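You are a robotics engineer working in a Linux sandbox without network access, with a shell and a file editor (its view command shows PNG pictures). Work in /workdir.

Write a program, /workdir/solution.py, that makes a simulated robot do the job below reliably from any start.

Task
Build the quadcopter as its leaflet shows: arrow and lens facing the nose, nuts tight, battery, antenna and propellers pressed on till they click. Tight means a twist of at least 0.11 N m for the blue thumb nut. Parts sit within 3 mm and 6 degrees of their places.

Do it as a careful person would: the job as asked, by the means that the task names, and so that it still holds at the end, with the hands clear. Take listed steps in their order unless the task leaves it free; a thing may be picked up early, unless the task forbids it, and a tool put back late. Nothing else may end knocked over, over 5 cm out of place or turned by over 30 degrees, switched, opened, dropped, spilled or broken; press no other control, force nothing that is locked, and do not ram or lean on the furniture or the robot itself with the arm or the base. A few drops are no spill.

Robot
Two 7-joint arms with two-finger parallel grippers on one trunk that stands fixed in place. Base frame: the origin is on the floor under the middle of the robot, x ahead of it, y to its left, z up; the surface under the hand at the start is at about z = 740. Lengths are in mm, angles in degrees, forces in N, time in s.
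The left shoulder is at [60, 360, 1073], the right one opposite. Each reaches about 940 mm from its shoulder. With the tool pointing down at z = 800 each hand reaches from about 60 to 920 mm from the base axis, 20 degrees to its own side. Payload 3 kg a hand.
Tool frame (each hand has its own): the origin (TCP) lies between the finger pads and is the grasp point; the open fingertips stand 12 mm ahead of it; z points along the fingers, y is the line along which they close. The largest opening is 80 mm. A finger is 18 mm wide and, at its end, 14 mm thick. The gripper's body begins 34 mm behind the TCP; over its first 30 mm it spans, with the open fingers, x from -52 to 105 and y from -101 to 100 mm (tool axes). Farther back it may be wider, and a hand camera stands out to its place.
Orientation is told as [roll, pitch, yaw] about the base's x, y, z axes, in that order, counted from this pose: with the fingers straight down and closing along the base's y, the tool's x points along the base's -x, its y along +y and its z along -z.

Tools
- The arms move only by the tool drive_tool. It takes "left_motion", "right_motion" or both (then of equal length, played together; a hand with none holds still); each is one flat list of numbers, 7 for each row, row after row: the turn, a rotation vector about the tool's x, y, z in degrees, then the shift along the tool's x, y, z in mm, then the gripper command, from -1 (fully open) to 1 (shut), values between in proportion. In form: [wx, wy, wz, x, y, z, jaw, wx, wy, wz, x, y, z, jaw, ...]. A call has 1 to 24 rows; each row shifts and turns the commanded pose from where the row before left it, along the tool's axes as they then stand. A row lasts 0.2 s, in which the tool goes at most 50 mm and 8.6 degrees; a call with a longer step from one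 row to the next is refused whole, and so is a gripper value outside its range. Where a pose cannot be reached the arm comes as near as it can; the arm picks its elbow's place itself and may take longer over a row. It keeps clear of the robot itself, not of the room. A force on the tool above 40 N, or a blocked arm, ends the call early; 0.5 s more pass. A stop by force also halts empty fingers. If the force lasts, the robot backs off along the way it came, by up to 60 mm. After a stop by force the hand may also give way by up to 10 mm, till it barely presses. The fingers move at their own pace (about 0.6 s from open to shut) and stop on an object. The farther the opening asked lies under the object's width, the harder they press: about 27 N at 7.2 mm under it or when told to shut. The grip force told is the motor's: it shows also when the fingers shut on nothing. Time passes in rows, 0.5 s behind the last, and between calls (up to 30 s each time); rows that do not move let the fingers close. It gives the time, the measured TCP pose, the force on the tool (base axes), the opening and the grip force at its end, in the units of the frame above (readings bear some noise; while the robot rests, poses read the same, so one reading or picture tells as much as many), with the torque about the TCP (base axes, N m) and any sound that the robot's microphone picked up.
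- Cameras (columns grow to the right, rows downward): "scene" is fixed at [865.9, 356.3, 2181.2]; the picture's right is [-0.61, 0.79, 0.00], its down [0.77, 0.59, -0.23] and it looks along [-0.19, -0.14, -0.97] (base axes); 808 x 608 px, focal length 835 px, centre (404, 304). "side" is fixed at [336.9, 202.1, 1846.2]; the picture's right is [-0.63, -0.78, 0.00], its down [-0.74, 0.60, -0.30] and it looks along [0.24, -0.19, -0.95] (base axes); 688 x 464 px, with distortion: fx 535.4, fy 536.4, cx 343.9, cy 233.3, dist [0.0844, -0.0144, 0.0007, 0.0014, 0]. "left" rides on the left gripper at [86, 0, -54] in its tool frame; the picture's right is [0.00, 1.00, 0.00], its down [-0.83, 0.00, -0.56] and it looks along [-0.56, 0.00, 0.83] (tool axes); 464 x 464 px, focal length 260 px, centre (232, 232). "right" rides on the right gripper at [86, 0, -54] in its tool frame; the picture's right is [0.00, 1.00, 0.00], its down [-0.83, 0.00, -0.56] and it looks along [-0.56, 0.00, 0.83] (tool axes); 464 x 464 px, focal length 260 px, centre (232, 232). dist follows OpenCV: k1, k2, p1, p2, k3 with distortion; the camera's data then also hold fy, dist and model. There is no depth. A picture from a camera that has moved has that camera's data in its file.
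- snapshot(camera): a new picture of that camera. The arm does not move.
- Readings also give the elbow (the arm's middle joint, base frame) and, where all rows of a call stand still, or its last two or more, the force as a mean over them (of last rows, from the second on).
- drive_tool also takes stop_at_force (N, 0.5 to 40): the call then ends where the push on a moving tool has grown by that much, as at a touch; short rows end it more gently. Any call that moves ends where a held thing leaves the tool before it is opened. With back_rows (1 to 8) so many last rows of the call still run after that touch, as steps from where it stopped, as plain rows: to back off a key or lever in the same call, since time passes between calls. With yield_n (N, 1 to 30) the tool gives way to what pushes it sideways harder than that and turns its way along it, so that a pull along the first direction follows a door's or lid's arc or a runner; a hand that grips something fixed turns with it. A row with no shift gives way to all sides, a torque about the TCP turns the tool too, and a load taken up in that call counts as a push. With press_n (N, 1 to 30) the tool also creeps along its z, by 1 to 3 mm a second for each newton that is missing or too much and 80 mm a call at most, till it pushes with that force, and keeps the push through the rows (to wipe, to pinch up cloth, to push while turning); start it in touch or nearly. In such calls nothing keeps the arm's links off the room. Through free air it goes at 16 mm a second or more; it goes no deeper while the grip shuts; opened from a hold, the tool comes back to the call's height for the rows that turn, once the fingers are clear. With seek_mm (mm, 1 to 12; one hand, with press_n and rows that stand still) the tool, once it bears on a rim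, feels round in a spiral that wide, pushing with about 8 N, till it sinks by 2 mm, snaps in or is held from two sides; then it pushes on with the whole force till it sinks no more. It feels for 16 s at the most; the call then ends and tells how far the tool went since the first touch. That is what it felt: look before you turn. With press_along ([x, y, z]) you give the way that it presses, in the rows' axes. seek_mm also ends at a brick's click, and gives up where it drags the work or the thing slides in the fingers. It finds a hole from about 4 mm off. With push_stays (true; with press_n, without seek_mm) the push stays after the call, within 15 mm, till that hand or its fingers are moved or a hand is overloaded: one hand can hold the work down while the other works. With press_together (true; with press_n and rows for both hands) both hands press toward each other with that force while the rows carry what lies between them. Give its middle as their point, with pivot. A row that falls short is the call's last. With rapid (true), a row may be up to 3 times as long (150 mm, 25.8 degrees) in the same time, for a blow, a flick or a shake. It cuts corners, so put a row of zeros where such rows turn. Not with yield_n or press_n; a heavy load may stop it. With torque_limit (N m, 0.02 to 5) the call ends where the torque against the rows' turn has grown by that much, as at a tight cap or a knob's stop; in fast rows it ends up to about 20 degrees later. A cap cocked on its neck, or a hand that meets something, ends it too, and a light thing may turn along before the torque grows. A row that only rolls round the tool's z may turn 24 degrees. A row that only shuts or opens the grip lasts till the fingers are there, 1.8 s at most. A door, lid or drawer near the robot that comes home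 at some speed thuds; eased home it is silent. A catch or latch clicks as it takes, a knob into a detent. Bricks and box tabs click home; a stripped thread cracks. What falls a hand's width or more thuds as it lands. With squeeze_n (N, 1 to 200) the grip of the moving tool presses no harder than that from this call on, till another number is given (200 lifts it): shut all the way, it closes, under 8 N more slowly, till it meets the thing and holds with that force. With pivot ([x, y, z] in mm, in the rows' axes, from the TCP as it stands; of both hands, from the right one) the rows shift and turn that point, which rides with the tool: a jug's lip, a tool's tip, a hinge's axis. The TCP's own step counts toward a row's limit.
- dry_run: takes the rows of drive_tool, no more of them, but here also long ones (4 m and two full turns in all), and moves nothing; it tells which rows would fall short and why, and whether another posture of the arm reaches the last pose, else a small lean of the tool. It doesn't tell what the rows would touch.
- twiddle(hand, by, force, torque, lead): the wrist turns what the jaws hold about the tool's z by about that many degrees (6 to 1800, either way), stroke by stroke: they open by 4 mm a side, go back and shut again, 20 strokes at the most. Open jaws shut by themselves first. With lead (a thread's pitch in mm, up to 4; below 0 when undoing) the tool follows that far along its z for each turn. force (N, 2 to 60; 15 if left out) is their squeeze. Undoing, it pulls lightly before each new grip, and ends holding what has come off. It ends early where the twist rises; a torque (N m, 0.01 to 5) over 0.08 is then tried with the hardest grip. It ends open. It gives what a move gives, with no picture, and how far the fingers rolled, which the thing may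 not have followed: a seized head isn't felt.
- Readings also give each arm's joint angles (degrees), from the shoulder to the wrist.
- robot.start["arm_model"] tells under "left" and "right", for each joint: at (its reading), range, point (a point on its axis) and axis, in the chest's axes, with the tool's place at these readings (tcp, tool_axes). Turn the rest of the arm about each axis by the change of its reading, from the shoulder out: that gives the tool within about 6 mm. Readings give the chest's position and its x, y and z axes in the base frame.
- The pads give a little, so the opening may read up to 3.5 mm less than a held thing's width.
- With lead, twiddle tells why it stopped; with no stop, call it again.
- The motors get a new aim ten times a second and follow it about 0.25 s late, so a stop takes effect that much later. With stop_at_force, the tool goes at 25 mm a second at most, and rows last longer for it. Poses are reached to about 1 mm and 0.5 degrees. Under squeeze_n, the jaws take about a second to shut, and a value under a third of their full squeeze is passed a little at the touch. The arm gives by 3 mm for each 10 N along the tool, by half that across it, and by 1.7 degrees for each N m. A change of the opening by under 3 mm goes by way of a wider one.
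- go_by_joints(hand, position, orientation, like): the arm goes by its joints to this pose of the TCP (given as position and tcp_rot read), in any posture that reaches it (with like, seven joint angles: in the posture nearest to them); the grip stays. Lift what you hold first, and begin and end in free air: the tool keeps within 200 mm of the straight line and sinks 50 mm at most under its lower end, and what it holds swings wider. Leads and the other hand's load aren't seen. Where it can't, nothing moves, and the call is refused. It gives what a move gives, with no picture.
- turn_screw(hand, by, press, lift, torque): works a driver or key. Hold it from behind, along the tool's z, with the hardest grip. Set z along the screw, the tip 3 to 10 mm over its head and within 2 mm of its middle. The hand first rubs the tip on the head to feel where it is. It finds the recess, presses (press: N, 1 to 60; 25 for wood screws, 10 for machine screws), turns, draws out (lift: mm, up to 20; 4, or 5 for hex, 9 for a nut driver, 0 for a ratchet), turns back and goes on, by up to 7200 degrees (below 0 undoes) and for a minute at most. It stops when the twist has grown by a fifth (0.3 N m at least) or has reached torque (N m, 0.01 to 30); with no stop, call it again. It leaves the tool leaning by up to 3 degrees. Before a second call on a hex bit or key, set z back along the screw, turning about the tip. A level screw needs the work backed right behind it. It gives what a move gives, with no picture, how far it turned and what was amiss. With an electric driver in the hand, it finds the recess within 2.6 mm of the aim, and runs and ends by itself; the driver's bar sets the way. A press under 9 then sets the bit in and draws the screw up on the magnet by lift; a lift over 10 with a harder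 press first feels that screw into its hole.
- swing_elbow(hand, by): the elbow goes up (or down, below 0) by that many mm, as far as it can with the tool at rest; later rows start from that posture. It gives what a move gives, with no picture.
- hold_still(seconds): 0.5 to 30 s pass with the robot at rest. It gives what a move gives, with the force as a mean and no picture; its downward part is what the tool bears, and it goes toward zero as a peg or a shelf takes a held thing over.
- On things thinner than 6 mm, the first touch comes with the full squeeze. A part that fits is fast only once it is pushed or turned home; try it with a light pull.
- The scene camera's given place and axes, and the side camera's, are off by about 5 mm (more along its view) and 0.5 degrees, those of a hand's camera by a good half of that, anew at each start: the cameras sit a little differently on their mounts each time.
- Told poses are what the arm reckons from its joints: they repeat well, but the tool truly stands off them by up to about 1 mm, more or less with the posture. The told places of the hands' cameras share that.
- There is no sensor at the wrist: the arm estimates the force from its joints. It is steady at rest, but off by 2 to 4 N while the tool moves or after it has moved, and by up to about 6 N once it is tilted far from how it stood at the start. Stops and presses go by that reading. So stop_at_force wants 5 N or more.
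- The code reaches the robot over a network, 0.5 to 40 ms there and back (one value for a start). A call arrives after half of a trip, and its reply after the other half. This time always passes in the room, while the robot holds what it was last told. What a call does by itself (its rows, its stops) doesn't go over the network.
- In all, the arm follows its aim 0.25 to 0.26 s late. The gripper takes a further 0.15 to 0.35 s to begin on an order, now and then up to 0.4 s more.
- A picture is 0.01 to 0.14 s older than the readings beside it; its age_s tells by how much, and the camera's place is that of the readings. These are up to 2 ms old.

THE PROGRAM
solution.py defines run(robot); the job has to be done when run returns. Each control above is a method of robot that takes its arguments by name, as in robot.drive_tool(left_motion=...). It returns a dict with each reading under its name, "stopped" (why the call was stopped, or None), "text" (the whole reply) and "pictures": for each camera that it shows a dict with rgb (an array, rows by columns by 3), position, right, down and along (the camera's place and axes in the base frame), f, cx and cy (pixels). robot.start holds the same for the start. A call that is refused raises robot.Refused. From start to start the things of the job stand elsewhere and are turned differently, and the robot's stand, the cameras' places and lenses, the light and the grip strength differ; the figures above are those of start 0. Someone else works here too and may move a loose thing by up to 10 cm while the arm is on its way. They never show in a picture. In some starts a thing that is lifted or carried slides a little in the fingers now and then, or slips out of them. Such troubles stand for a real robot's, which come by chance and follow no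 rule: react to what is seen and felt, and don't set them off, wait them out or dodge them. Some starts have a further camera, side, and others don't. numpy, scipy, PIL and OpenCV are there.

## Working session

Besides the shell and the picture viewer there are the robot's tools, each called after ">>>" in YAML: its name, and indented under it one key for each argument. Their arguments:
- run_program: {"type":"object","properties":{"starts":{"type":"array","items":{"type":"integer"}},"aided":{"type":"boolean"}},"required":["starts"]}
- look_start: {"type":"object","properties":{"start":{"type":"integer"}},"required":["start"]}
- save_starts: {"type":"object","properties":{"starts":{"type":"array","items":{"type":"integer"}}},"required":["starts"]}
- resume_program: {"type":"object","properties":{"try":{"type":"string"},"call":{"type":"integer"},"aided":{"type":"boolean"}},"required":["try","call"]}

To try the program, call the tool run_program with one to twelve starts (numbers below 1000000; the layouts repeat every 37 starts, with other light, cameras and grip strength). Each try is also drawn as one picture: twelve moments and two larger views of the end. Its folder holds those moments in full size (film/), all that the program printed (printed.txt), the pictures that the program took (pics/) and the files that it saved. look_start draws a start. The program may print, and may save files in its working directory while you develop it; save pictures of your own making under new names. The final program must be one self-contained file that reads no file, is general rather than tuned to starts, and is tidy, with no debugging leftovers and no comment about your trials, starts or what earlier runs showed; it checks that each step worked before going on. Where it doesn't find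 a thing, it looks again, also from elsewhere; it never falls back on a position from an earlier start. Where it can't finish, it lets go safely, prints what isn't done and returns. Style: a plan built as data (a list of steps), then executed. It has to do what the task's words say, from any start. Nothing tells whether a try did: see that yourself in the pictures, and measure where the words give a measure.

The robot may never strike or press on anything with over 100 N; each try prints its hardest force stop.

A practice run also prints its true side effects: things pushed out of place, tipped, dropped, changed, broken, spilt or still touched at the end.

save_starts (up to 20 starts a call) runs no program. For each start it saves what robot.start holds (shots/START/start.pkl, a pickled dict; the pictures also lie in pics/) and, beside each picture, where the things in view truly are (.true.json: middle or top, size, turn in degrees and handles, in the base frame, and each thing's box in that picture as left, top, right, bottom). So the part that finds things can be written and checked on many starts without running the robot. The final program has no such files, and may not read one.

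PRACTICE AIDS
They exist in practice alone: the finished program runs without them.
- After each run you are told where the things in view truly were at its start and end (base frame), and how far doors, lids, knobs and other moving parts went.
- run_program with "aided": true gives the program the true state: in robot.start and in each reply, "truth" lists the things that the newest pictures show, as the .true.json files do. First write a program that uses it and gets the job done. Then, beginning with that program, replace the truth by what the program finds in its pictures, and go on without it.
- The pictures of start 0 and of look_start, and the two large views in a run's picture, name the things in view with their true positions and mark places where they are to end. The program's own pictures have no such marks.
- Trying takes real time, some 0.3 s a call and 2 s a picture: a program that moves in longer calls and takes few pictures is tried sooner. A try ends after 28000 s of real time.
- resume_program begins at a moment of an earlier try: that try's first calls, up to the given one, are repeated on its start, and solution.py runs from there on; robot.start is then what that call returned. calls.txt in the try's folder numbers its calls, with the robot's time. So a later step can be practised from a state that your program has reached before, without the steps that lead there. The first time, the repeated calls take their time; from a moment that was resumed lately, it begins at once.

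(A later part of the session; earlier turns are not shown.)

```bash
cd /workdir; cat src/a_geometry.py src/b_parts.py src/e_hand.py
```

```text
import collections
import copy
import functools
import itertools

import cv2
import numpy as np
from numpy.linalg import inv
from scipy.spatial import ConvexHull, cKDTree
from scipy.spatial.transform import Rotation


# ---------------------------------------------------------------- poses (4 x 4 matrices, mm and degrees)

def pose(p=(0, 0, 0), rot=(0, 0, 0)):
    """The pose with position p and rotation vector rot."""
    T = np.eye(4)
    T[:3, :3] = Rotation.from_rotvec(np.array(rot, float), degrees=True).as_matrix()
    T[:3, 3] = p
    return T


def flat(x, y, z, yaw=0.0):
    return pose((x, y, z), (0, 0, yaw))


def apply(T, points):
    return np.asarray(points, float) @ T[:3, :3].T + T[:3, 3]


def shifted(T, by):
    out = T.copy()
    out[:3, 3] += by
    return out


def rotvec(T):
    return Rotation.from_matrix(T[:3, :3]).as_rotvec(degrees=True)


def yaw_of(T):
    return np.degrees(np.arctan2(T[1, 0] - T[0, 1], T[0, 0] + T[1, 1]))


def tilt_of(T):
    return np.degrees(np.arccos(np.clip(T[2, 2], -1, 1)))


def wrap(angle, period=360.0):
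    return (angle + period / 2) % period - period / 2


def unit(v):
    return v / np.maximum(np.linalg.norm(v, axis=-1, keepdims=True), 1e-9)


def adjoint(T):
    """The matrix that takes a small shift and turn of pose T from its own axes into the outer ones."""
    out = np.kron(np.eye(2), T[:3, :3])
    out[:3, 3:] = np.radians(np.cross(T[:3, 3], T[:3, :3].T).T)
    return out


# ---------------------------------------------------------------- shapes made of convex solids

def circle(r, x=0.0, y=0.0, n=20):
    a = (np.arange(n) + 0.5) * 2 * np.pi / n
    return np.c_[np.cos(a), np.sin(a)] * r * (1 + 3.3 / n ** 2) + (x, y)


def rect(lx, ly, r=0.0, x=0.0, y=0.0):
    """Outline of a rectangle whose corners are rounded with radius r."""
    arc = np.linspace(0, np.pi / 2, 5 if r else 1)
    corners = [np.c_[np.cos(arc + k * np.pi / 2), np.sin(arc + k * np.pi / 2)] * r + (sx * (lx / 2 - r), sy * (ly / 2 - r))
               for k, (sx, sy) in enumerate(((1, 1), (-1, 1), (-1, -1), (1, -1)))]
    return np.vstack(corners) + (x, y)


def turned(outline, angle):
    return outline @ flat(0, 0, 0, angle)[:2, :2].T


def solid(colour, *levels):
    """The convex hull of outlines at given heights: solid(colour, (outline, z), (outline, z), ...)."""
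    return np.vstack([np.c_[outline, np.full(len(outline), z)] for outline, z in levels]), colour


def prism(colour, outline, z0, z1):
    return solid(colour, (outline, z0), (outline, z1))


def decal(colour, outline, z):
    return prism(colour, outline, z - 0.05, z + 0.03)


def lathe(colour, profile, x=0.0, y=0.0, n=20):
    return solid(colour, *[(circle(r, x, y, n), z) for r, z in profile])


def walls(colour, lx, ly, r, inner_x, inner_y, z0, z1, x=0.0):
    """Four walls round a rectangular pocket."""
    outer = rect(lx, ly, r, x)
    inner = rect(inner_x, inner_y, 0, x)
    n = len(outer) // 4
    ring = np.vstack([outer, outer])
    return [prism(colour, np.vstack([ring[k * n + n // 2:k * n + n + n // 2 + 1], inner[[k, (k + 1) % 4]]]), z0, z1)
            for k in range(4)]


class Shape:
    """Coloured convex solids, with points along their edges, that rays can be cast at."""

    def __init__(self, solids):
        self.corners = [points for points, _ in solids]
        self.colours = np.array([colour for _, colour in solids], float)
        self.planes, samples = [], []
        for index, points in enumerate(self.corners):
            hull = ConvexHull(points)
            self.planes.append(np.unique(hull.equations.round(5), axis=0))
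            normals = hull.equations[:, :3]
            for face, side in zip(*np.nonzero(hull.neighbors > np.arange(len(normals))[:, None])):
                other = hull.neighbors[face, side]
                a, b = points[np.delete(hull.simplices[face], side)]
                length = np.linalg.norm(b - a)
                if normals[face] @ normals[other] < 0.9999 and length > 0.2:
                    n = int(np.ceil(length))
                    rest = np.r_[(b - a) / length, normals[face], normals[other], length / n, index]
                    samples.append(np.c_[a + np.outer((np.arange(n) + 0.5) / n, b - a), np.tile(rest, (n, 1))])
        self.points, self.tangents, self.left, self.right, lengths, owners = np.split(
            np.vstack(samples), [3, 6, 9, 12, 13], axis=1)
        self.lengths, self.owners = lengths[:, 0], owners[:, 0].astype(int)
        self.centres = np.array([(c.min(0) + c.max(0)) / 2 for c in self.corners])
        self.radii = np.array([np.linalg.norm(c - m, axis=1).max() for c, m in zip(self.corners, self.centres)])
        self.low, self.high = self.points.min(0), self.points.max(0)

    def cast(self, origin, rays):
        """For each unit ray: the distance to the first solid, its index (-1 for none) and the normal there."""
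        depth = np.full(len(rays), np.inf)
        which = np.full(len(rays), -1)
        normal = np.zeros((len(rays), 3))
        offsets = self.centres - origin
        near = (offsets ** 2).sum(1)[:, None] - (offsets @ rays.T) ** 2 < self.radii[:, None] ** 2
        for index in np.flatnonzero(near.any(1)):
            chosen = np.flatnonzero(near[index])
            planes = self.planes[index]
            slope = rays[chosen] @ planes[:, :3].T
            t = -(planes[:, :3] @ origin + planes[:, 3]) / np.where(slope == 0, 1e-12, slope)
            entries = np.where(slope < 0, t, -np.inf)
            entry = entries.max(1)
            hit = (entry > 0) & (entry < np.where(slope >= 0, t, np.inf).min(1)) & (entry < depth[chosen])
            chosen = chosen[hit]
            depth[chosen], which[chosen], normal[chosen] = entry[hit], index, planes[entries[hit].argmax(1), :3]
        return depth, which, normal


# ---------------------------------------------------------------- the kit: x points to the nose, z up from a part's foot

TABLE = 740.0
MAT, HOLE, BLACK, CARBON, CHIP, CELL = (105, 128, 152), (10, 11, 13), (22, 22, 23), (52, 50, 50), (62, 60, 60), (68, 68, 70)
STEEL, SILVER, WHITE, GOLD, YELLOW = (135, 133, 126), (185, 186, 190), (225, 222, 214), (160, 125, 42), (205, 158, 45)
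RED, ORANGE, GREEN, MINT, BLUE = (175, 32, 30), (225, 105, 35), (42, 115, 66), (145, 182, 135), (32, 75, 155)
LABEL, BOTH = (72, 72, 74), (1, -1)
STUD, POCKET, POST, ARM, MOTOR = 44.0, 71.2, -71.1, 75.0, 45.0


def frame_solids():
    out = [prism(CARBON, rect(168.2, 46, 10, 2), 0.6, 3.7)]
    for angle in (45, 135, 225, 315):
        out.append(prism(CARBON, turned(np.vstack([circle(11, 46, n=24), circle(11, 20)]), angle), 0.6, 3.7))
        out += [lathe(STEEL, [(2.3, 3.7), (2.3, 9.7), (1.35, 11.7)], *turned(np.array([r, 0]), angle), n=12) for r in (22, 46)]
    for s in BOTH:
        out += [lathe((90, 89, 85), [(2.5, 3.7), (2.5, 33.7)], s * STUD, n=12),
                lathe(STEEL, [(2.5, 33.7), (2.5, 49.8), (1.4, 51.8)], s * STUD, n=12)]
    return out + walls(ORANGE, 28.5, 28.5, 2.5, 22.6, 22.6, 3.7, 12.1, POCKET) + [
        lathe((35, 35, 35), [(7.45, 3.7), (7.45, 11.8)], POST), lathe(GOLD, [(3, 11.8), (3, 18.2), (1.3, 20.3)], POST, n=12)]


def arm_solids(colour):
    def beam(*stations):
        return prism(CARBON, np.array([(x, s * w) for x, w in stations for s in BOTH]), 4.2, 12)
    return [beam((-61, 8), (-24.5, 8), (-6, 7)), beam((-6, 7), (MOTOR, 8.9)),
            lathe(CARBON, [(14.9, 4.2), (14.9, 12)], MOTOR, n=24), prism((35, 35, 36), rect(43.5, 23.8, 6, 35.5), 0, 3.8),
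            lathe((35, 35, 36), [(14, 12), (14, 16.6)], MOTOR, n=24),
            lathe(colour, [(14, 16.6), (14, 29.8), (11.8, 32)], MOTOR, n=28),
            lathe(STEEL, [(2.5, 32), (2.5, 39), (1.35, 41)], MOTOR, n=12), decal(WHITE, rect(6.1, 8.1, 0, -13), 13.6),
            *[decal(HOLE, circle(2.8, r - ARM), 12) for r in (22, 46)],
            *[decal((95, 50, 35), turned(circle(1.9, 9.4, n=10), a) + (MOTOR, 0), 32) for a in range(0, 360, 60)]]


def board_solids():
    out = []
    for outline in (rect(106.6, 24.8, 8.3), rect(58.8, 52.8, 7.4)):
        out += [prism(GREEN, outline, 6.4, 8), prism((85, 87, 90), outline, 0, 6.4)]
    for s in BOTH:
        out += [decal(HOLE, circle(2.9, s * STUD), 8), decal(CHIP, rect(7.3, 12.3, 0, s * 26), 8.35)]
        out += [decal(CHIP, rect(5.3, 4.8, 0, x, s * 22.5), 8.35) for x in range(-20, 21, 8)]
        out += [lathe(STEEL, [(1.6, 8), (1.6, 15), (0.75, 17)], s * 12, k * 12, 10) for k in BOTH]
    return out


def controller_solids():
    return [prism(BLUE, rect(34.3, 34.3, 4), 2.5, 8), prism((22, 35, 65), rect(34, 34, 4), 0, 2.5),
            *[decal(HOLE, circle(1.95, a * 12, b * 12), 8) for a in BOTH for b in BOTH],
            decal(CHIP, rect(9.2, 9.2, 0, -8), 8.3), *[decal(CHIP, rect(5.2, 3.2, 0, -1, s * 12), 8.3) for s in BOTH],
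            decal(WHITE, rect(7, 5.2, 0, 2.45), 8), decal(WHITE, np.array([(5.9, 7.1), (5.9, -7.1), (15.6, 0)]), 8)]


def camera_solids():
    lens, _ = lathe(BLACK, [(6.85, 10.8), (6.85, 17.2), (5.85, 18.2)])
    return [prism(WHITE, rect(21.7, 21.7, 2), 0, 27.2), (lens[:, [2, 0, 1]] + (0, 0, 18), BLACK)]


def canopy_solids():
    return [prism(MINT, rect(108, 26, 9), 0, 14.9), prism(MINT, rect(73.6, 44, 7.7), 0, 14.9),
            *walls(MINT, 65, 37, 3, 59, 31, 14.9, 19.9), *[decal(HOLE, circle(2.85, s * STUD), 14.9) for s in BOTH],
            *[decal((190, 145, 50), rect(3, 12, 0, s * 8), 14.9) for s in BOTH]]


def nut_solids():
    return [lathe(BLUE, [(9.15, 2.6), (9.15, 11.7)], n=24), lathe(BLUE, [(6, 0), (6, 2.6)]), decal(HOLE, circle(2.6), 11.7)]


def battery_solids():
    return [prism(CELL, rect(58, 30, 2.2), 0, 25), decal(LABEL, rect(36, 17), 25),
            *[prism(YELLOW, rect(5.2, 30.2, 0, s * 23), 8.5, 25.1) for s in BOTH]]


def antenna_solids():
    return [lathe(GOLD, [(6.3, 0), (6.3, 12)]), lathe(BLACK, [(5.9, 12), (5.9, 23.7), (2.5, 26.4)]),
            lathe(BLACK, [(2.5, 26.4), (2.5, 43.7)], n=12), lathe(RED, [(6.2, 43.7), (7.85, 45.3), (7.85, 54.5), (4.9, 57.5)])]


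def propeller_solids(colour, twist):
    stations = (6.5, 18, 29, 41, 51, 57, 59.5)
    stripes = (43.2, 46.7, 49.9, 53.4)

    def section(x):
        width = np.interp(x, stations, (4.1, 6.5, 8.05, 7.2, 5.4, 3.1, 1.5))
        rise = np.interp(x, stations, (2.4, 2.9, 2.5, 1.7, 1.15, 0.7, 0.5))
        return [(x, s * width, 5.2 + twist * s * rise + t) for s in BOTH for t in (-0.5, 0.5)]
    out = [lathe(colour, [(7.9, 0), (7.9, 9.2)]), decal(HOLE, circle(2.5), 9.2)]
    cuts = sorted(stations + stripes)
    for a, b in zip(cuts, cuts[1:]):
        shade = WHITE if np.searchsorted(stripes, (a + b) / 2) % 2 else colour
        out += [(np.array(section(a) + section(b)) * (s, s, 1), shade) for s in BOTH]
    return out


def finger_solids():
    """The finger on the tool's +y side, with its face at y = 0, drawn a little fat."""
    def block(colour, *levels):
        return solid(colour, *[(rect(lx, y1 - y0, 0, 0, (y0 + y1) / 2), z) for lx, y0, y1, z in levels])
    return [block((24, 24, 24), (18, -1, 9, -6), (18, -1, 9, 9), (11, -1, 9, 13)),
            block((120, 122, 122), (18, 8, 15, -6), (18, 8, 15, 9), (11, 8, 15, 13)),
            block((120, 122, 122), (19, 7, 16, -5), (21, 14, 26, -22)), block((120, 122, 122), (22, 8, 26, -20), (22, 8, 26, -38))]


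# ---------------------------------------------------------------- a hand with its camera

DOWN = pose(rot=(0, 180, 0))
FINGER = Shape(finger_solids())


class Setback(Exception):
    """A step did not go as planned."""


def tool(x, y, z, yaw=0.0, pitch=0.0, roll=0.0):
    """A pose of the tool: pointing down and turned by yaw, then leaning about its own y and x."""
    return flat(x, y, z, yaw) @ DOWN @ pose(rot=(0, pitch, 0)) @ pose(rot=(roll, 0, 0))


def backed(T, by):
    return T @ pose((0, 0, -by))


def raised(T, by):
    return shifted(T, (0, 0, by))


class Hand:
    def __init__(self, robot, name):
        self.robot, self.name = robot, name
        model = robot.start['arm_model'][name]
        self.shoulder = np.array(robot.start['chest position']) + model['point'][0]
        self.side = np.sign(self.shoulder[1])
        self.heard = []
        self.read(robot.start)
        self.aim, self.opening = self.tcp, 80.0
        self.held, self.in_hand, self.grip_width, self.grip_outline = None, None, 0.0, None
        self.camera = Camera(inv(self.tcp) @ told_pose(robot.start['pictures'][name]))

    def read(self, reply):
        turn = Rotation.from_euler('xyz', reply[self.name + '_tcp_rot'], degrees=True).as_rotvec(degrees=True)
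        self.tcp = pose(reply[self.name + '_position'], turn) @ DOWN
        self.width = reply[self.name + '_gripper_width']
        self.force = np.array(reply[self.name + '_contact_force'], float)
        self.reply = reply
        self.heard += [line for line in reply.get('text', '').splitlines() if line.startswith('heard')]

    def bearing(self, p):
        return np.degrees(np.arctan2(p[1] - self.shoulder[1], p[0] - self.shoulder[0]))

    def spin(self, T):
        """How far the wrist is turned from the middle of its range at pose T."""
        return wrap(yaw_of(T @ DOWN) - self.bearing(T[:3, 3]) + 45 * self.side)

    def stretch(self, T):
        """The least distance from the shoulder to the wrist at pose T."""
        x, y, z = apply(inv(backed(T, 207)), self.shoulder)
        return np.hypot(np.hypot(x, y) - 88, z)

    def forearm(self, poses):
        """For each pose, points on the underside of the wrist and the forearm, with the elbow up."""
        axis = poses[:, :3, 2]
        flange = poses[:, :3, 3] - 207 * axis
        wrist = flange + 88 * unit(np.cross(axis, np.cross((self.shoulder - flange) * (1, 1, 0), axis)))
        back, distance = unit(self.shoulder - wrist), np.linalg.norm(self.shoulder - wrist, axis=1, keepdims=True)
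        left = unit(np.cross(back, (0, 0, 1)))
        rise = np.arccos(np.clip((393 ** 2 + distance ** 2 - 327 ** 2) / (2 * 393 * distance), -1, 1))
        along = np.cos(rise) * back + np.sin(rise) * np.cross(left, back)
        return wrist[:, None] + FOREARM_POINTS @ np.stack([along, -self.side * left, np.cross(left, along)], 1)

    def reaches(self, T):
        return abs(self.spin(T)) < 170 and self.stretch(T) < 710 and self.leans_well(T)

    def leans_well(self, T):
        """Whether the tool does not point far back at the shoulder."""
        return T[:3, 2] @ unit((self.shoulder - T[:3, 3]) * (1, 1, 0)) < (0.55 if T[2, 2] < -0.7 else -0.5)

    def path(self, a, b, step=45.0):
        """Poses on the way from a to b, turning the way round that the wrist allows."""
        yaws = [self.spin(T) + self.bearing(T[:3, 3]) - 45 * self.side for T in (a, b)]
        leans = [rotvec(flat(0, 0, 0, -yaw) @ T @ DOWN) for yaw, T in zip(yaws, (a, b))]
        turn = abs(yaws[1] - yaws[0]) + np.linalg.norm(leans[1] - leans[0])
        n = int(np.ceil(max(np.linalg.norm(b[:3, 3] - a[:3, 3]) / step, turn / 8.2, 1)))
        return [flat(*(a[:3, 3] + s * (b[:3, 3] - a[:3, 3])), yaws[0] + s * (yaws[1] - yaws[0]))
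                @ pose(rot=leans[0] + s * (leans[1] - leans[0])) @ DOWN for s in np.arange(1, n + 1) / n]

    def rows(self, poses):
        steps = [inv(a) @ b for a, b in zip([self.aim] + poses, poses)]
        return [float(v) for step in steps for v in (*rotvec(step), *step[:3, 3], 1 - self.opening / 40)]

    def drive(self, poses, **options):
        """Runs through the poses; gives False where the robot stopped before the last."""
        for first in range(0, len(poses), 24):
            batch = poses[first:first + 24]
            self.read(self.robot.drive_tool(**{self.name + '_motion': self.rows(batch)}, **options))
            if "on the row's line" in self.reply['text']:
                way = unit(batch[-1][:3, 3] - self.aim[:3, 3])
                self.aim = min(batch, key=lambda T: np.linalg.norm(T[:3, 3] - self.tcp[:3, 3]))
                self.aim = shifted(self.aim, way * (way @ (self.tcp - self.aim)[:3, 3]))
                return False
            if self.reply['stopped'] or 'is now the measured' in self.reply['text']:
                self.aim = self.tcp
                return False
            self.aim = batch[-1]
        return True

    def poses(self, goals, step=45.0):
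        return [T for a, b in zip([self.aim, *goals], goals) for T in self.path(a, b, step)]

    def go(self, *goals, step=45.0, still=1, **options):
        poses = self.poses(goals, step)
        return self.drive(poses + poses[-1:] * still, **options)

    def roll(self, angle, step=22.0, **options):
        """Turns the tool about its own z."""
        turns = np.linspace(0, angle, int(abs(angle) / step) + 2)[1:]
        return self.drive([self.aim @ flat(0, 0, 0, turn) for turn in turns], **options)

    def set_jaws(self, opening, **options):
        self.opening = float(np.clip(opening, 0, 80))
        self.drive([self.aim] * 3, **options)

    def look(self):
        picture = self.robot.snapshot(camera=self.name)['pictures'][self.name]
        self.aim = self.tcp
        fingers = [(FINGER, self.tcp @ flat(0, 0, 0, a) @ pose((0, self.width / 2, 0))) for a in (0, 180)]
        return View(picture, self.camera, self.tcp, fingers)


def box_points(xs, ys, z, spacing):
    sides = [np.linspace(a, b, int(np.ceil((b - a) / spacing)) + 1) for a, b in (xs, ys)]
    return grid(*sides, z).reshape(-1, 3)


FINGER_POINTS = np.vstack([box_points((-5.5, 5.5), (0, 14), 12.5, 4), box_points((-9, 9), (0, 14), 9, 4.5),
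                           box_points((-10, 10), (19, 19), -9, 4), box_points((-11, 11), (26, 26), -20, 4)])
BODY_POINTS = np.vstack([box_points((-20, 20), (-101, 101), -35, 9), box_points((-52, -27), (-16, 16), -47, 9),
                         box_points((74, 110), (-13, 13), -51, 9), box_points((28, 74), (0, 0), -72, 9),
                         box_points((-32, 32), (-103, 103), -62, 16), box_points((-32, 32), (-103, 103), -100, 32),
                         *[np.c_[circle(r), np.full(20, z)] for r, z in ((50, -110), (58, -160), (64, -220), (64, -280))]])
FOREARM_POINTS = np.vstack([box_points((-44, -44), (-55, 130), -20, 20), box_points((-20, 100), (-55, 130), -46, 20),
                            box_points((130, 280), (-55, 95), -46, 30)])


def finger_points(opening):
    one = FINGER_POINTS + (0, opening / 2, 0)
    return np.vstack([one, one * (1, -1, 1)])
```

```bash
cd /workdir; cat tmp/lib.py tmp/rep.py tmp/t29.py tmp/t20.py exp/dev.py exp/e3.py exp/e8.py tmp/sub.py; ls runs/033_start1 | head -50
```

```text
import glob
for f in sorted(glob.glob('/workdir/src/*.py')): exec(compile(open(f).read(),f,'exec'))
exec(open('/workdir/tmp/common.py').read())
def overlay(view,items,box=None,scale=2,around=()):
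    im=cv2.resize(np.clip(view.image,0,255).astype(np.uint8),None,fx=scale,fy=scale,interpolation=cv2.INTER_CUBIC)
    for shape,T in items:
        o=Outline(shape,T,view,around)
        if not len(o.points): continue
        px=o.project(T)[0]; s=o.support(T)
        for p,q in zip(px,s): cv2.circle(im,tuple(np.round(((p+0.5)*scale-0.5)*16).astype(int).tolist()),10,(0,255,0) if q>0.5 else (255,0,255),-1,cv2.LINE_AA,4)
    if box is not None:
        c,h=box; im=cv2.getRectSubPix(im,(2*h,2*h),tuple(map(float,(np.array(c)+0.5)*scale)))
    return im
np.set_printoptions(suppress=True,precision=2,linewidth=200)
def fingers(tcp,w): return [(FINGER,tcp@flat(0,0,0,a)@pose((0,w/2,0))) for a in (0,180)]
def dbviews(run):
    cams={}; out=[]
    for d in loaddb(run):
        if 'R' not in d: continue
        tcp=np.eye(4); tcp[:3,:3]=d['R']; tcp[:3,3]=d['p']
        cam=cams.setdefault(d['h'],Camera(inv(tcp)@told_pose(d['cam'])))
        v=View(d['cam'],cam,tcp,fingers(tcp,d['w'])); v.name=d['name']; v.h=d['h']; out.append(v)
    return out
def fakecal(vs,s):
    "calibrate survey cameras on true part poses"
    tr=[(k,T) for k,T in truth(s) if k in ('frame','red arm','canopy','battery','orange propeller','silver arm')]
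    shp={'frame':Shape(frame_solids()),'red arm':Shape(arm_solids(RED)),'silver arm':Shape(arm_solids(SILVER)),'canopy':Shape(canopy_solids()),'battery':Shape(battery_solids()),'orange propeller':Shape(propeller_solids(ORANGE,1))}
    for h in ('left','right'):
        V=[v for v in vs if v.h==h]; L=[]
        for v in V:
            for k,T in tr:
                if v.clear(T[None,:3,3])[0]<0.5: continue
                own,sc=fit(shp[k],T,[v],(8,8,0.3,0.3,0.3,3),reaches=(6,4,2,1.5),limit=150)
                if sc>0.5: o=Outline(shp[k],own,v,limit=150); L.append((o,o.match(own,1.5),T))
        cam=V[0].camera; st=1/np.array([3.5]*3+[.4]*3)
        for tol in (10,5,2,1.5,1.5):
            m,J=zip(*[o.equations(T,f,tol) for o,f,T in L]); A=np.vstack([np.vstack(J)[:,6:],np.diag(st)]); b=np.concatenate([*m,-offset_of(cam.error)*st])
            d=np.linalg.solve(A.T@A,A.T@b); cam.error=cam.error@pose(d[:3],d[3:])
        print(h,offset_of(cam.error))
def recviews(run,lo=0,hi=9999):
    out={}; f=open(glob.glob(f'/workdir/runs/{run}*/views.pkl')[0],'rb')
    while True:
        try: d=pickle.load(f)
        except EOFError: return out
        if d['call']<lo: continue
        if d['call']>hi: return out
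        cam=Camera(d['cam'][0]); cam.error,cam.gains=d['cam'][1:]
        v=View(dict(rgb=d['img'],f=d['f'][0],cx=d['c'][0]+.5,cy=d['c'][1]+.5),cam,d['tcp'],fingers(d['tcp'],d['w'])); v.d=d; v.h=d['h']; out[d['call']]=v
def recstate(run,call):
    st=pickle.load(open(glob.glob(f'/workdir/runs/{run}*/state_{call}.pkl')[0],'rb')); return st
def show(ims,cols,path='/workdir/tmp/sheet.png'):
    ims=list(ims)
    while len(ims)%cols: ims.append(np.zeros_like(ims[0]))
    cv2.imwrite(path,np.vstack([np.hstack(ims[i:i+cols]) for i in range(0,len(ims),cols)])[...,::-1])
def note(*a):
    if globals().get('LOUD'): print(*a)
import sys,glob,re
for d in sorted(glob.glob(f'/workdir/runs/{sys.argv[1]}_start*'),key=lambda d:int(d.split('start')[1])):
    if len(sys.argv)>2 and d.split('start')[1] not in sys.argv[2:]: continue
    print('==',d.split('/')[-1]); step=''; low=0; L=open(d+'/log.txt').read().splitlines()
    print('   grip',[l.split()[-1] for l in L if '] loaded' in l][:1],'wrings',sum('] loaded' in l for l in L))
    for l in L:
        w=l.split('] ',1)[1] if '] ' in l else l
        if w.startswith('STEP'): step=w[5:].split('(')[0]; low=0
        if w.startswith('lower'): low+=1
        if w.startswith(('SETBACK','DONE','LEFT','Traceback','VERDICT')) or w.startswith('SLID') and max(abs(float(x)) for x in re.findall(r'-?[\d.]+',w))>1.5 or (w.startswith('lower') and low>1): print('  ',l.split(']')[0]+']',step,'|',w[-230:] if w.startswith('Trace') else w[:150])
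exec(open('/workdir/tmp/lib.py').read())
import types,re
for d in sorted(glob.glob('/workdir/runs/029_start*')):
    st=recstate(d.split('/')[-1],sorted(int(f.split('_')[-1][:-4]) for f in glob.glob(d+'/state_*'))[0])
    job=Job(types.SimpleNamespace(start=st['start'])); job.bench.furniture=Relief(st['furn']); job.bench.loose=[Part(KINDS[k] if '*' not in k else KINDS[k[:-1]].toppled[0],T) for k,T in st['loose']]
    for l in open(d+'/log.txt'):
        m=re.search(r'STEP shift (.*) \[(.*)\]',l)
        if m: xy=np.array(m[2].split(),float); p=min(job.bench.loose,key=lambda p:np.linalg.norm(p.T[:2,3]-xy))
        m=re.search(r'\] shift (.*) (left|right) \[(.*)\] (\S+) (\S+)',l)
        if m:
            o=np.array(m[3].split(),float); G=p.T@pose(o[:3],o[3:])@inv(DOWN); h=job.hands[m[2]=='right']; room=job.bench.room(p)
            g=job.grasps(p,p.T)[0]
            print(d[-2:],m[1],xy,'used',m[5],'cramp',round(room.cramping(h,[G,backed(G,100)])),'| now',round(g.cost,1),offset_of(g.on_part@DOWN),round(room.cramping(g.hand,[p.T@g.on_part])))
exec(open('/workdir/tmp/lib.py').read())
import sys
calls=[int(a) for a in sys.argv[3:]]; V=recviews(sys.argv[1],min(calls)-4,max(calls)+4)
ims=[]
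for c in calls:
    k=min(V,key=lambda k:abs(k-c)); im=V[k].image.astype(np.uint8).copy(); cv2.putText(im,str(k),(5,20),0,0.7,(255,255,0),2); ims.append(im)
show(ims,int(sys.argv[2]))


import pickle, os, json, time, traceback
np.set_printoptions(suppress=True,precision=2,linewidth=220)
CFG=json.load(open('/workdir/exp/cfg.json'))
LOG={'calls':0,'t':0,'f':None}
def note(*a):
    def f(x):
        if isinstance(x,(float,np.floating)): return f'{x:.2f}'
        if isinstance(x,tuple): return '('+' '.join(map(f,x))+')'
        return ' '.join(str(x).split())
    if LOG['f'] is None: LOG['f']=open('log.txt','a')
    print(f"[{LOG['calls']} {LOG['t']:.0f}s]",*map(f,a),file=LOG['f'],flush=True)
def sounds(hand):
    return [l for l in hand.reply['text'].split('\n') if not l.startswith(('left','right','chest','time','stopped'))]
class Counted:
    def __init__(s,robot,start): s.r=robot; s.start=start; s.Refused=robot.Refused
    def __getattr__(s,n):
        def call(**k):
            if LOG['calls']>CFG.get('cap',1050): raise RuntimeError('CAP')
            r=getattr(s.r,n)(**k); LOG['calls']+=1; LOG['t']=r.get('time',LOG['t']); return r
        return call
def save(job,name):
    b=job.bench
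    st=dict(calls=LOG['calls'],furn=b.furniture.heights,loose=[(p.kind.name+'*'*(p.kind is not p.kind.upright),p.T) for p in b.loose],built=[(n,p.kind.name,p.T) for n,p in b.built.items()],site=job.site,
      hands=[dict(tcp=h.tcp,aim=h.aim,opening=h.opening,width=h.width,force=h.force,reply={k:v for k,v in h.reply.items() if k!='pictures'},in_hand=h.in_hand,grip_width=h.grip_width,outline=h.held and {k:v for k,v in h.grip_outline.__dict__.items() if k!='view'},held=b.loose.index(h.held) if h.held else None,cam=(h.camera.nominal,h.camera.error,h.camera.gains)) for h in job.hands],start=job.hands[0].robot.start)
    st['start']={k:({c:{kk:vv for kk,vv in p.items() if kk!='rgb'} for c,p in v.items()} if k=='pictures' else v) for k,v in st['start'].items()}
    pickle.dump(st,open(f'state_{LOG["calls"]}.pkl','wb')); note('SAVED',name)
def load(robot,path):
    st=pickle.load(open(path,'rb')); LOG['calls']=st['calls']
    job=Job(Counted(robot,st['start'])); b=job.bench
    b.furniture=Relief(st['furn']); b.loose=[Part(KINDS[k[:-1]].toppled[0] if '*' in k else KINDS[k],T) for k,T in st['loose']]; b.built={n:Part(KINDS[k],pose(T[:3,3],rotvec(T))) for n,k,T in st['built']}; job.site=st['site']
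    for s in PLAN:
        if s.base and s.name in b.built:
            p=b.built[s.name]; p.base=b.built[s.base]; p.seat=min((s.seat@t for t in p.kind.twins),key=lambda S:abs(yaw_of(inv(p.base.T@S)@p.T)))
    job.surveys=1
    for h,d in zip(job.hands,st['hands']):
        h.camera.nominal,h.camera.error,h.camera.gains=d.pop('cam'); i=d.pop('held'); o=d.pop('outline',None); h.grip_outline=Outline.__new__(Outline); h.grip_outline.__dict__.update(o or {}); h.__dict__.update(d); h.held=None if i is None else b.loose[i]
    return job
_look=Hand.look
def _rec(self):
    v=_look(self)
    pickle.dump(dict(call=LOG['calls'],h=self.name,img=v.image.astype(np.uint8),f=v.focal,c=v.centre,tcp=v.tcp,w=self.width,cam=(self.camera.nominal,self.camera.error,self.camera.gains),
        held=self.held and (self.held.kind.name,self.in_hand)),open('views.pkl','ab'))
    return v
Hand.look=_rec
def brief(hand):
    return ' | '.join(l for l in hand.reply['text'].split('\n') if not l.startswith(('left_','right_','chest','time')))
def tru(robot,cam,*names):
    r=robot.snapshot(camera=cam); t=r.get('truth') or []
    t=t['things'] if isinstance(t,dict) else t
    return [(x['name'],x.get('centre'),x.get('yaw')) for x in t if any(n in x['name'] for n in names)]
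def allowed(hand):
    return [l for l in hand.reply['text'].split('\n') if 'allow' in l]
def verdict(job):
    r=job.hands[0].robot.snapshot(camera='scene'); t=r.get('truth')
    if not t: return
    t=t['things'] if isinstance(t,dict) else t
    f=[x for x in t if 'frame' in x['name']][0]; F=flat(*f['centre'][:2],740,f['yaw']-90)@pose((-2,0,0)); out=[]
    want={'red motor':[(-45,74.5,20,0,360),(135,74.5,20,0,360)],'silver motor':[(45,74.5,20,0,360),(-135,74.5,20,0,360)],'board':[(0,0,20,90,180)],'controller':[(0,0,24,90,360)],'camera':[(0,74.7,18,90,360)],'canopy':[(0,0,30,90,180)],
      'orange prop':[(-45,120,37,0,1),(135,120,37,0,1)],'green prop':[(45,120,37,0,1),(-135,120,37,0,1)],'nut':[(0,44,41,0,1),(180,44,41,0,1)],'battery':[(0,0,48,90,180)],'antenna':[(180,71,40.5,0,1)]}
    for k,places in want.items():
        got=[x for x in t if k in x['name']]
        for a,rad,z,yaw,per in places:
            if not got: out.append(k+':unseen'); continue
            p=apply(F@flat(0,0,0,a),(rad,0,z)); x=min(got,key=lambda x:np.linalg.norm(x['centre']-p)); d=x['centre']-p; e=wrap(x['yaw']-yaw_of(F)-a-yaw,per)
            if np.linalg.norm(d[:2])>(4.5 if 'prop' in k else 2.6) or abs(d[2])>1.1 or abs(e)>4.1 or x.get('tilt',0)>3: out.append(f'{k}:{d.round(1)} {e:.0f} tilt {x.get("tilt")}')
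    note('VERDICT',out); print('VERDICT',out)


T0=time.time()
class DevJob(Job):
    def attempt(self,action,*a):
        note('STEP',*([a[0].action,a[0].name] if a else ['withdraw']),f'(cpu {time.process_time():.0f} wall {time.time()-T0:.0f})')
        ok=Job.attempt(self,action,*a)
        if a and a[0].action=='explore': note([(p.kind.name,p.T[:2,3].round()) for p in self.bench.loose],[offset_of(h.camera.error) for h in self.hands])
        save(self,a[0].name if a else 'end'); return ok
def run(robot):
    cfg=json.load(open('/workdir/exp/cfg.json'))
    if 'state' in cfg: job=load(robot,'/workdir/runs/'+cfg['state']); job.__class__=DevJob
    else: job=DevJob(Counted(robot,robot.start))
    try:
        plan=PLAN[cfg.get('first',0):cfg.get('last',99)+1]
        if cfg.get('nopark'):
            for s in plan: job.attempt(getattr(job,s.action),s)
        else:
            left=job.execute(plan); print('LEFT' if left else 'DONE',[s.name for s in left][:1]); note('LEFT' if left else 'DONE',[s.name for s in left][:1]); verdict(job)
    except Exception: note(traceback.format_exc()); print(traceback.format_exc()[-400:]); save(job,'error')


T0=time.time()
def run(robot):
    "explores, then shifts only the parts that have no proper grasp"
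    job=Job(Counted(robot,robot.start))
    try:
        job.attempt(job.explore,PLAN[0]); save(job,'explore'); note('FOUND',len(job.bench.loose))
        frame=job.loose_part(KINDS['frame'],np.eye(4)); job.site=job.choose_site(frame)[0]
        order=[s.kind for s in PLAN]; hard=[]
        for p in list(job.bench.loose):
            if p is frame or p.kind is not p.kind.upright: continue
            room=Room(job.bench.furniture,[q for q in job.bench.loose if q is not p and order.index(q.kind.name)>order.index(p.kind.name)])
            g=job.grasps(p,p.T,[job.site@t for t in p.kind.twins]+[job.site@flat(0,0,0,90)],room)
            if not g or g[0].cost>20: hard.append(p)
        for p in hard:
            note('STEP','shift',p.kind.name,p.T[:2,3])
            for _ in range(3):
                try:
                    job.free_hands()
                    if p not in job.bench.loose: note('SETBACK lost'); break
                    job.shift(p); note('DONE',p.kind.name); break
                except Setback as e: note('SETBACK',e)
            save(job,p.kind.name)
        note('END',time.process_time(),time.time()-T0)
    except Exception: note(traceback.format_exc()); print(traceback.format_exc()[-400:])
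def sub(f,*pairs):
    f='/workdir/'+f; s=open(f).read()
    for a,b in zip(pairs[::2],pairs[1::2]):
        assert a in s,(f,a)
        s=s.replace(a,b)
    open(f,'w').write(s)
def between(f,a,b,new):
    f='/workdir/'+f; s=open(f).read(); i=s.index(a); j=s.index(b,i) if b else len(s)
    open(f,'w').write(s[:i]+new+s[j:])
calls.txt
film
film.png
log.txt
pics
printed.txt
solution.py
state_107.pkl
state_131.pkl
state_154.pkl
state_180.pkl
state_202.pkl
state_235.pkl
state_278.pkl
state_337.pkl
state_39.pkl
state_414.pkl
state_439.pkl
state_461.pkl
state_471.pkl
state_481.pkl
state_504.pkl
state_547.pkl
state_56.pkl
state_568.pkl
state_81.pkl
state_926.pkl
state_927.pkl
views.pkl
```

```bash
cd /workdir; cat src/d_search.py; cat tmp/t18.py tmp/t26.py tmp/t25.py
```

```text
# ---------------------------------------------------------------- searching the table by colour

TINTS = {  # as a camera without colour cast sees them: colour, spread by shade, spread by glare, noise
    'blue mat': (MAT, 0.18, 3, 2.6), 'green mat': ((102, 130, 122), 0.18, 3, 2.6),
    'dark': ((62, 64, 68), 0.3, 22, 5), 'white': ((195, 200, 206), 0.2, 10, 7),
    'red': ((185, 58, 52), 0.2, 25, 9), 'orange': ((211, 120, 61), 0.15, 18, 9), 'yellow': ((190, 165, 80), 0.2, 15, 10),
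    'green': ((62, 118, 88), 0.15, 18, 7), 'mint': ((132, 172, 143), 0.15, 12, 6), 'blue': ((62, 105, 175), 0.22, 18, 12),
    'blue in glare': ((130, 190, 245), 0.12, 12, 9)}
TINT_OF = {BLACK: 'dark', CARBON: 'dark', CELL: 'dark', SILVER: 'white', WHITE: 'white', RED: 'red', ORANGE: 'orange',
           YELLOW: 'yellow', GOLD: 'yellow', GREEN: 'green', MINT: 'mint', BLUE: 'blue'}


def grid(xs, ys, z=0.0):
    return np.stack(np.broadcast_arrays(xs[:, None], ys[None, :], z), -1)


def balance(views):
    """Sets the gains of the views' camera so that the mat before the robot has its own colour."""
    points = grid(np.arange(330.0, 650, 8), np.arange(-250.0, 250, 8), TABLE).reshape(-1, 3)
    colours = np.vstack([view.colours(view.project(points))[view.clear(points) > 0.5] for view in views])
    views[0].camera.gains = np.array(MAT) / np.median(colours, 0)


def tints(view):
    """For each tint, how likely each pixel of the view has it; 'ground' is either mat."""
    if view.tints is None:
        image = view.smooth * view.camera.gains + 1
        chroma = np.log(image[..., ::2] / image[..., 1:2])
        level = image[..., 1]
        ground = sum(np.linalg.norm(chroma - np.log(np.array(c[::2]) / c[1]), axis=2) < 0.045
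                     for c, *_ in (TINTS['blue mat'], TINTS['green mat'])) * (level > 45) * view.mask
        usual = np.median(level[ground > 0]) if ground.sum() > 500 else MAT[1]
        ground = (ground * (np.abs(np.log(level / usual)) < 0.45)).astype(np.float32)
        local = (cv2.blur(level * ground, (91, 91)) + 0.03 * usual) / (cv2.blur(ground, (91, 91)) + 0.03)
        image *= (MAT[1] / local)[..., None]
        likely = {}
        for name, (colour, shade, glare, noise) in TINTS.items():
            root = np.linalg.inv(np.linalg.cholesky(np.outer(colour, colour) * shade ** 2 + glare ** 2 + noise ** 2 * np.eye(3)))
            likely[name] = np.exp(-0.5 * (((image - colour) @ root.T) ** 2).sum(2)) * np.linalg.det(root)
        total = sum(likely.values()) + 2e-6
        likely['ground'] = likely.pop('blue mat') + likely.pop('green mat')
        likely['blue'] += likely.pop('blue in glare')
        view.tints = {name: (value / total).astype(np.float32) for name, value in likely.items()}
    return view.tints


def from_above(shape, cell, margin=0.0):
    """A grid over the shape, with the height of its top (nan beside it) and the solid that is there."""
    xs, ys = (np.arange(np.floor((shape.low[k] - margin) / cell), (shape.high[k] + margin) / cell + 1) * cell for k in (0, 1))
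    points, eye = grid(xs, ys), np.array([0, 0, 1e5])
    rays = unit(points.reshape(-1, 3) - eye)
    depth, which, _ = map(np.concatenate, zip(*[shape.cast(eye, some) for some in np.array_split(rays, len(rays) // 4000 + 1)]))
    points[..., 2] = np.where(which >= 0, eye[2] + depth * rays[:, 2], np.nan).reshape(points.shape[:2])
    return points, which.reshape(points.shape[:2])


def pattern(shape):
    """What a shape looks like from above: for each tint some points of its top, and a ring of ground round it."""
    points, which = from_above(shape, 1.0, 10)
    names = np.array([TINT_OF.get(tuple(colour), '') for colour in shape.colours] + [''])[which]
    outside = cv2.distanceTransform((which < 0).astype(np.uint8), cv2.DIST_L2, 5)
    groups = {name: points[cv2.distanceTransform((names == name).astype(np.uint8), cv2.DIST_L2, 5) > 1.9]
              for name in sorted(set(TINT_OF.values()))}
    groups['ground'] = np.nan_to_num(points[np.abs(outside - 6) < 0.6])
    random = np.random.default_rng(0)
    return {name: random.permutation(group)[:int(2 * len(group) ** 0.45)] for name, group in groups.items() if len(group) > 8}


class Mosaic:
    """The tints of several views laid over a patch of the table, at any height."""
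    CELL, RIM = 2.5, 64

    def __init__(self, views, low, high):
        self.views, self.layers = views, {}
        self.xs, self.ys = (np.arange(low[k] - self.RIM * self.CELL, high[k] + self.RIM * self.CELL, self.CELL) for k in (0, 1))

    def layer(self, name, z):
        level = 6 * round(z / 6)
        if level not in self.layers:
            points = grid(self.xs, self.ys, TABLE + level)
            sums, weight = dict.fromkeys(tints(self.views[0]), 0.003), 0.01
            for view in self.views:
                pixels = view.project(points).astype(np.float32)
                share = cv2.remap(view.mask, pixels, None, cv2.INTER_LINEAR)
                share *= 1e11 / ((points - view.eye) ** 2).sum(2) ** 2
                weight = weight + share
                for tint, likely in tints(view).items():
                    sums[tint] = sums[tint] + share * cv2.remap(likely, pixels, None, cv2.INTER_LINEAR)
            self.layers[level] = {tint: total / weight for tint, total in sums.items()}
        return self.layers[level][name]

    def candidates(self, groups, period, count):
        """The poses on the table at which a pattern agrees best with the tints, and how well, from 0 to 1."""
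        span = max(np.linalg.norm(points[:, :2], axis=1).max() for points in groups.values())
        yaws = np.linspace(0, period, int(np.radians(period) * max(span / 5, 4)) + 1, endpoint=False)
        rim, size = self.RIM, (len(self.xs) - 2 * self.RIM, len(self.ys) - 2 * self.RIM)
        best, best_yaw = np.full(size, -9, np.float32), np.zeros(size)
        weights = np.array([len(points) for points in groups.values()]) ** 0.5
        ring = (self.layer('ground', 0) + 1 - self.layer(max(groups.keys() - {'ground'}, key=lambda n: len(groups[n])), 6)) / 2
        for yaw in yaws:
            score = np.zeros(size, np.float32)
            for weight, (name, points) in zip(weights / weights.sum(), groups.items()):
                total = np.zeros(size, np.float32)
                for (i, j), z in zip(np.rint(turned(points[:, :2], yaw) / self.CELL).astype(int) + rim, points[:, 2]):
                    total += (ring if name == 'ground' else self.layer(name, z))[i:i + size[0], j:j + size[1]]
                score += np.float32(weight) * np.log(total / len(points) + 0.03)
            best_yaw[score > best] = yaw
            best = np.maximum(best, score)
        peaks = np.argwhere(best >= cv2.dilate(best, np.ones((7, 7), np.uint8)))
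        peaks = peaks[np.argsort(-best[tuple(peaks.T)])[:count]]
        return [(flat(self.xs[i + rim], self.ys[j + rim], TABLE, best_yaw[i, j]), float(np.exp(best[i, j]))) for i, j in peaks]


# ---------------------------------------------------------------- how high things stand on the table

def stereo(a, b):
    """Points on all but the bare mats, from two views of which b lies to the right of a."""
    across = unit(b.eye - a.eye)
    along = unit(a.T[:3, 2] - across * (a.T[:3, 2] @ across))
    pixels = grid(np.arange(float(a.size[1])), np.arange(-96.0, a.size[0]))[..., 1::-1]
    rays = np.dstack([(pixels - a.centre) / a.focal, np.ones(pixels.shape[:2])]) @ np.array([across, np.cross(along, across), along])
    images = [sample(view.image, view.project(view.eye + 100 * rays)) for view in (a, b)]
    matcher = cv2.StereoSGBM_create(16, 80, 5, P1=300, P2=2400, disp12MaxDiff=1, uniquenessRatio=8, speckleWindowSize=40,
                                    speckleRange=1, mode=cv2.STEREO_SGBM_MODE_HH)
    shift = matcher.compute(*[np.clip(image * 110 / image.mean(), 0, 255).astype(np.uint8) for image in images]) / 16
    grey = cv2.GaussianBlur(images[0].mean(2), (0, 0), 1)
    sure = (shift > 16) & (cv2.blur(np.abs(np.gradient(grey, axis=1)), (3, 3)) > 0.012 * grey.mean())
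    points = a.eye + rays[sure] * (a.focal[0] * np.linalg.norm(b.eye - a.eye) / shift[sure])[:, None]
    return points[(a.clear(points) * b.clear(points) > 0.5) & (sample(tints(a)['ground'], a.project(points)) < 0.5)]


class Relief:
    """A map of heights over the table."""
    CELL, LOW, SIZE = 2.5, np.array([100.0, -850.0]), (440, 680)
    WAYS_OUT = np.c_[np.vstack([circle(r, n=8) for r in (3, 6, 10, 16, 28)]), np.zeros(40)]

    def __init__(self, heights=None):
        self.heights = np.zeros(self.SIZE, np.float32) if heights is None else heights.astype(np.float32)

    def cells(self, points):
        return tuple(np.clip(np.rint((points[..., :2] - self.LOW) / self.CELL).astype(int), 0, np.array(self.SIZE) - 1).T)

    def add(self, points):
        np.maximum.at(self.heights, self.cells(points), points[:, 2] - TABLE)
        return self

    def grown(self, by):
        return Relief(cv2.dilate(self.heights, disc(by)))

    def distances(self):
        """How far each cell is from the nearest that is not bare."""
        return Relief(cv2.distanceTransform((self.heights == 0).astype(np.uint8), cv2.DIST_L2, 5) * self.CELL)

    def at(self, points):
        return self.heights[self.cells(points)].T

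    def depth(self, points):
        """How far each point would have to go, up or sideways, to come clear."""
        depth = np.maximum(self.at(points) + TABLE - points[..., 2], 0)
        aside = points[depth > 0][:, None] + self.WAYS_OUT
        ways = np.linalg.norm(self.WAYS_OUT, axis=1) + np.maximum(self.at(aside) + TABLE - aside[..., 2], 0)
        depth[depth > 0] = np.minimum(depth[depth > 0], ways.min(1))
        return depth


def disc(radius):
    return cv2.getStructuringElement(cv2.MORPH_ELLIPSE, (2 * int(round(radius / Relief.CELL)) + 1,) * 2)


def furniture(pairs, parts):
    """The relief of all that stands on the table but the parts, whose relief is given."""
    views = [view for pair in pairs for view in pair]
    points = np.vstack([stereo(*pair) for pair in pairs])
    near_parts = parts.grown(14)
    points = points[(points[:, 2] > TABLE + 14) & ((near_parts.at(points) == 0) | (points[:, 2] > TABLE + near_parts.at(points) + 25))]
    bare = [cv2.erode(tints(view)['ground'], np.ones((5, 5), np.uint8)) * view.mask for view in views]
    points = points[sum(sample(image, view.project(points)) for image, view in zip(bare, views)) < 0.9]
    tall = Relief().add(points[cKDTree(points).query(points, 12)[0][:, -1] < 9]).heights
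    tall = cv2.morphologyEx(tall, cv2.MORPH_CLOSE, disc(14))
    floor = grid(*[Relief.LOW[k] + Relief.CELL * np.arange(Relief.SIZE[k]) for k in (0, 1)], TABLE)
    free = sum(sample(tints(view)['ground'] * view.mask, view.project(floor)) for view in views) > 0.9
    covered = cv2.morphologyEx((~free & (parts.grown(5).heights == 0)).astype(np.uint8), cv2.MORPH_OPEN, disc(12))
    count, blobs = cv2.connectedComponents((tall > 0).astype(np.uint8))
    based = np.bincount(blobs.ravel(), cv2.dilate(covered, disc(30)).ravel(), count) > 0.3 * np.bincount(blobs.ravel())
    heights = np.maximum(tall * based[blobs], 20 * covered)
    tents = cv2.morphologyEx(cv2.morphologyEx(covered, cv2.MORPH_CLOSE, disc(18)), cv2.MORPH_OPEN, np.ones((52, 52), np.uint8))
    slope = np.zeros(Relief.SIZE[1])
    for row in np.flatnonzero(floor[:, 0, 0] > 450):
        slope = np.minimum(slope + 1.8 * Relief.CELL, 290) * tents[row]
        heights[row] = np.maximum(heights[row], slope)
    heights[np.flatnonzero(cv2.erode(1 - covered, disc(12)).sum(1) > 60)[-1] + 7:] = 320
    return Relief(heights)
exec(open('tmp/lib.py').read())
import sys,types,os
START=pickle.load(open('tmp/worlds/1.pkl','rb'))[2]
def world(s):
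    if os.path.exists(f'tmp/worlds/{s}.pkl'): F,L,_=pickle.load(open(f'tmp/worlds/{s}.pkl','rb'))
    else: F,L=pickle.load(open(f'tmp/world{s}.pkl','rb')); L=[(k,False,T) for k,T in L]
    job=Job(types.SimpleNamespace(start=START)); job.bench.furniture=Relief(F); job.bench.loose=[Part(KINDS[k].toppled[0] if t else KINDS[k],T) for k,t,T in L]
    return job
class Dry(Job):
    "plays the plan without a robot"
    def take(s,part,g):
        h=g.hand; G=part.T@g.on_part; part.T=part.T@g.swing; h.held,h.in_hand,h.grip_width=part,inv(G)@part.T,g.width; h.tcp=G
        h.grip_outline=types.SimpleNamespace(refer_to=lambda T:0)
        d=s.bench.room(part).depth([G,backed(G,40),backed(G,100)],g.opening).max()
        if g.cost>12.5 or d>0: print('    take',part.kind.name,part.T[:2,3].round(),h.name,'cost %.1f depth %.1f stretch %d'%(g.cost,d,h.stretch(G)),'lean %d skew %d open %d'%(tilt_of(G@DOWN),yaw_of(g.swing),g.opening),g.swing[:2,3].round(),round(h.spin(G)))
    def set_down(s,h,T):
        G=T@inv(h.in_hand); d=s.bench.room(h.held).depth([G],h.grip_width+9).max(); s.moves+=1
        if d>0 or not h.reaches(G) or tilt_of(G@DOWN)>40: print('    down',h.held.kind.name,T[:2,3].round(),'depth %.1f'%d,h.reaches(G),'lean %d'%tilt_of(G@DOWN),G[:3,2])
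        h.held.T=T; h.held=None
    def put(s,step):
        kind, base = KINDS[step.kind], s.bench.built[step.base]; part=s.loose_part(kind, base.T @ step.seat)
        if part.kind is not kind: s.stand_up(s.fetch(part)[0])
        s.make_room(part, base.T @ step.seat); h,i=s.fetch(part,[base.T @ step.seat @ t for t in kind.twins])
        part.T=base.T@step.seat@kind.twins[i]; d=s.bench.room(part).depth([part.T@inv(h.in_hand)],h.grip_width+9).max()
        if d>0.5: print('    put',step.name,'depth %.1f'%d)
        h.held=None; s.bench.loose.remove(part); s.bench.built[step.name]=part
for s in sys.argv[1:]:
    job=world(s); job.__class__=Dry; job.moves=0; t=time.time(); print(s,len(job.bench.loose))
    for step in PLAN:
        try:
            if step.action=='lay_out': job.lay_out(step)
            elif step.base: job.put(step)
        except Setback as e: print('    SETBACK',step.name,e); break
    print('    site',job.site[:2,3],'moves',job.moves,'cpu %.0f'%(time.time()-t),flush=True)
"t26.py WORLD x y: best any-way grasps of the part nearest x,y, drawn on the relief"
import sys; A=sys.argv[1:]; sys.argv=sys.argv[:1]
exec(open('/workdir/tmp/t18.py').read())
ims=[]
for w,x,y in zip(A[::3],A[1::3],A[2::3]):
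    job=world(w); part=min(job.bench.loose,key=lambda p:np.linalg.norm(p.T[:2,3]-(float(x),float(y))))
    job.bench.loose=[p for p in job.bench.loose if list(KINDS).index(p.kind.name)>=5 or p is part]
    gs=job.grasps(part,part.T); g=gs[0]; room=job.bench.room(part); R=job.bench.furniture; H=R.heights
    print([(round(g.cost),round(tilt_of(part.T@g.on_part@DOWN)),round(yaw_of(g.swing))) for g in gs[:6]])
    im=cv2.applyColorMap(np.clip(H*0.8,0,255).astype(np.uint8),cv2.COLORMAP_JET)[...,::-1].copy(); im[H==0]=255
    S=4; im=cv2.resize(im,None,fx=S,fy=S,interpolation=cv2.INTER_NEAREST)
    def px(p): return ((p[:,:2]-R.LOW)/R.CELL*S+S/2)[:,::-1].astype(int)
    for q in job.bench.loose:
        for p in px(apply(q.T,q.kind.top)): cv2.circle(im,tuple(p.tolist()),1,(0,160,0),-1)
    G=part.T@g.on_part
    for pts,rel in ((BODY_POINTS,room.far),(finger_points(g.opening),room.near)):
        P=apply(G,pts); d=rel.depth(P)
        for p,q in zip(px(P),d): cv2.circle(im,tuple(p.tolist()),2,(255,0,255) if q>0 else (0,0,0),-1)
    c=px(part.T[None,:3,3])[0]; ims.append(np.ascontiguousarray(im[c[1]-400:c[1]+150,c[0]-250:c[0]+250][::-1,::-1]))
show(ims,len(ims))
"t25.py RUN: store the explore states of a run as planning worlds"
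import pickle,glob,sys
for d in glob.glob(f'/workdir/runs/{sys.argv[1]}_start*'):
    f=sorted(glob.glob(d+'/state_*.pkl'),key=lambda f:int(f.split('_')[-1][:-4]))
    if not f: continue
    st=pickle.load(open(f[0],'rb'))
    if len(st['loose'])>=17: pickle.dump((st['furn'],[(k.rstrip('*'),'*' in k,T) for k,T in st['loose']],st['start']),open(f"/workdir/tmp/worlds/{int(d.split('start')[1])%37}.pkl",'wb')); print(d,len(st['loose']))
```

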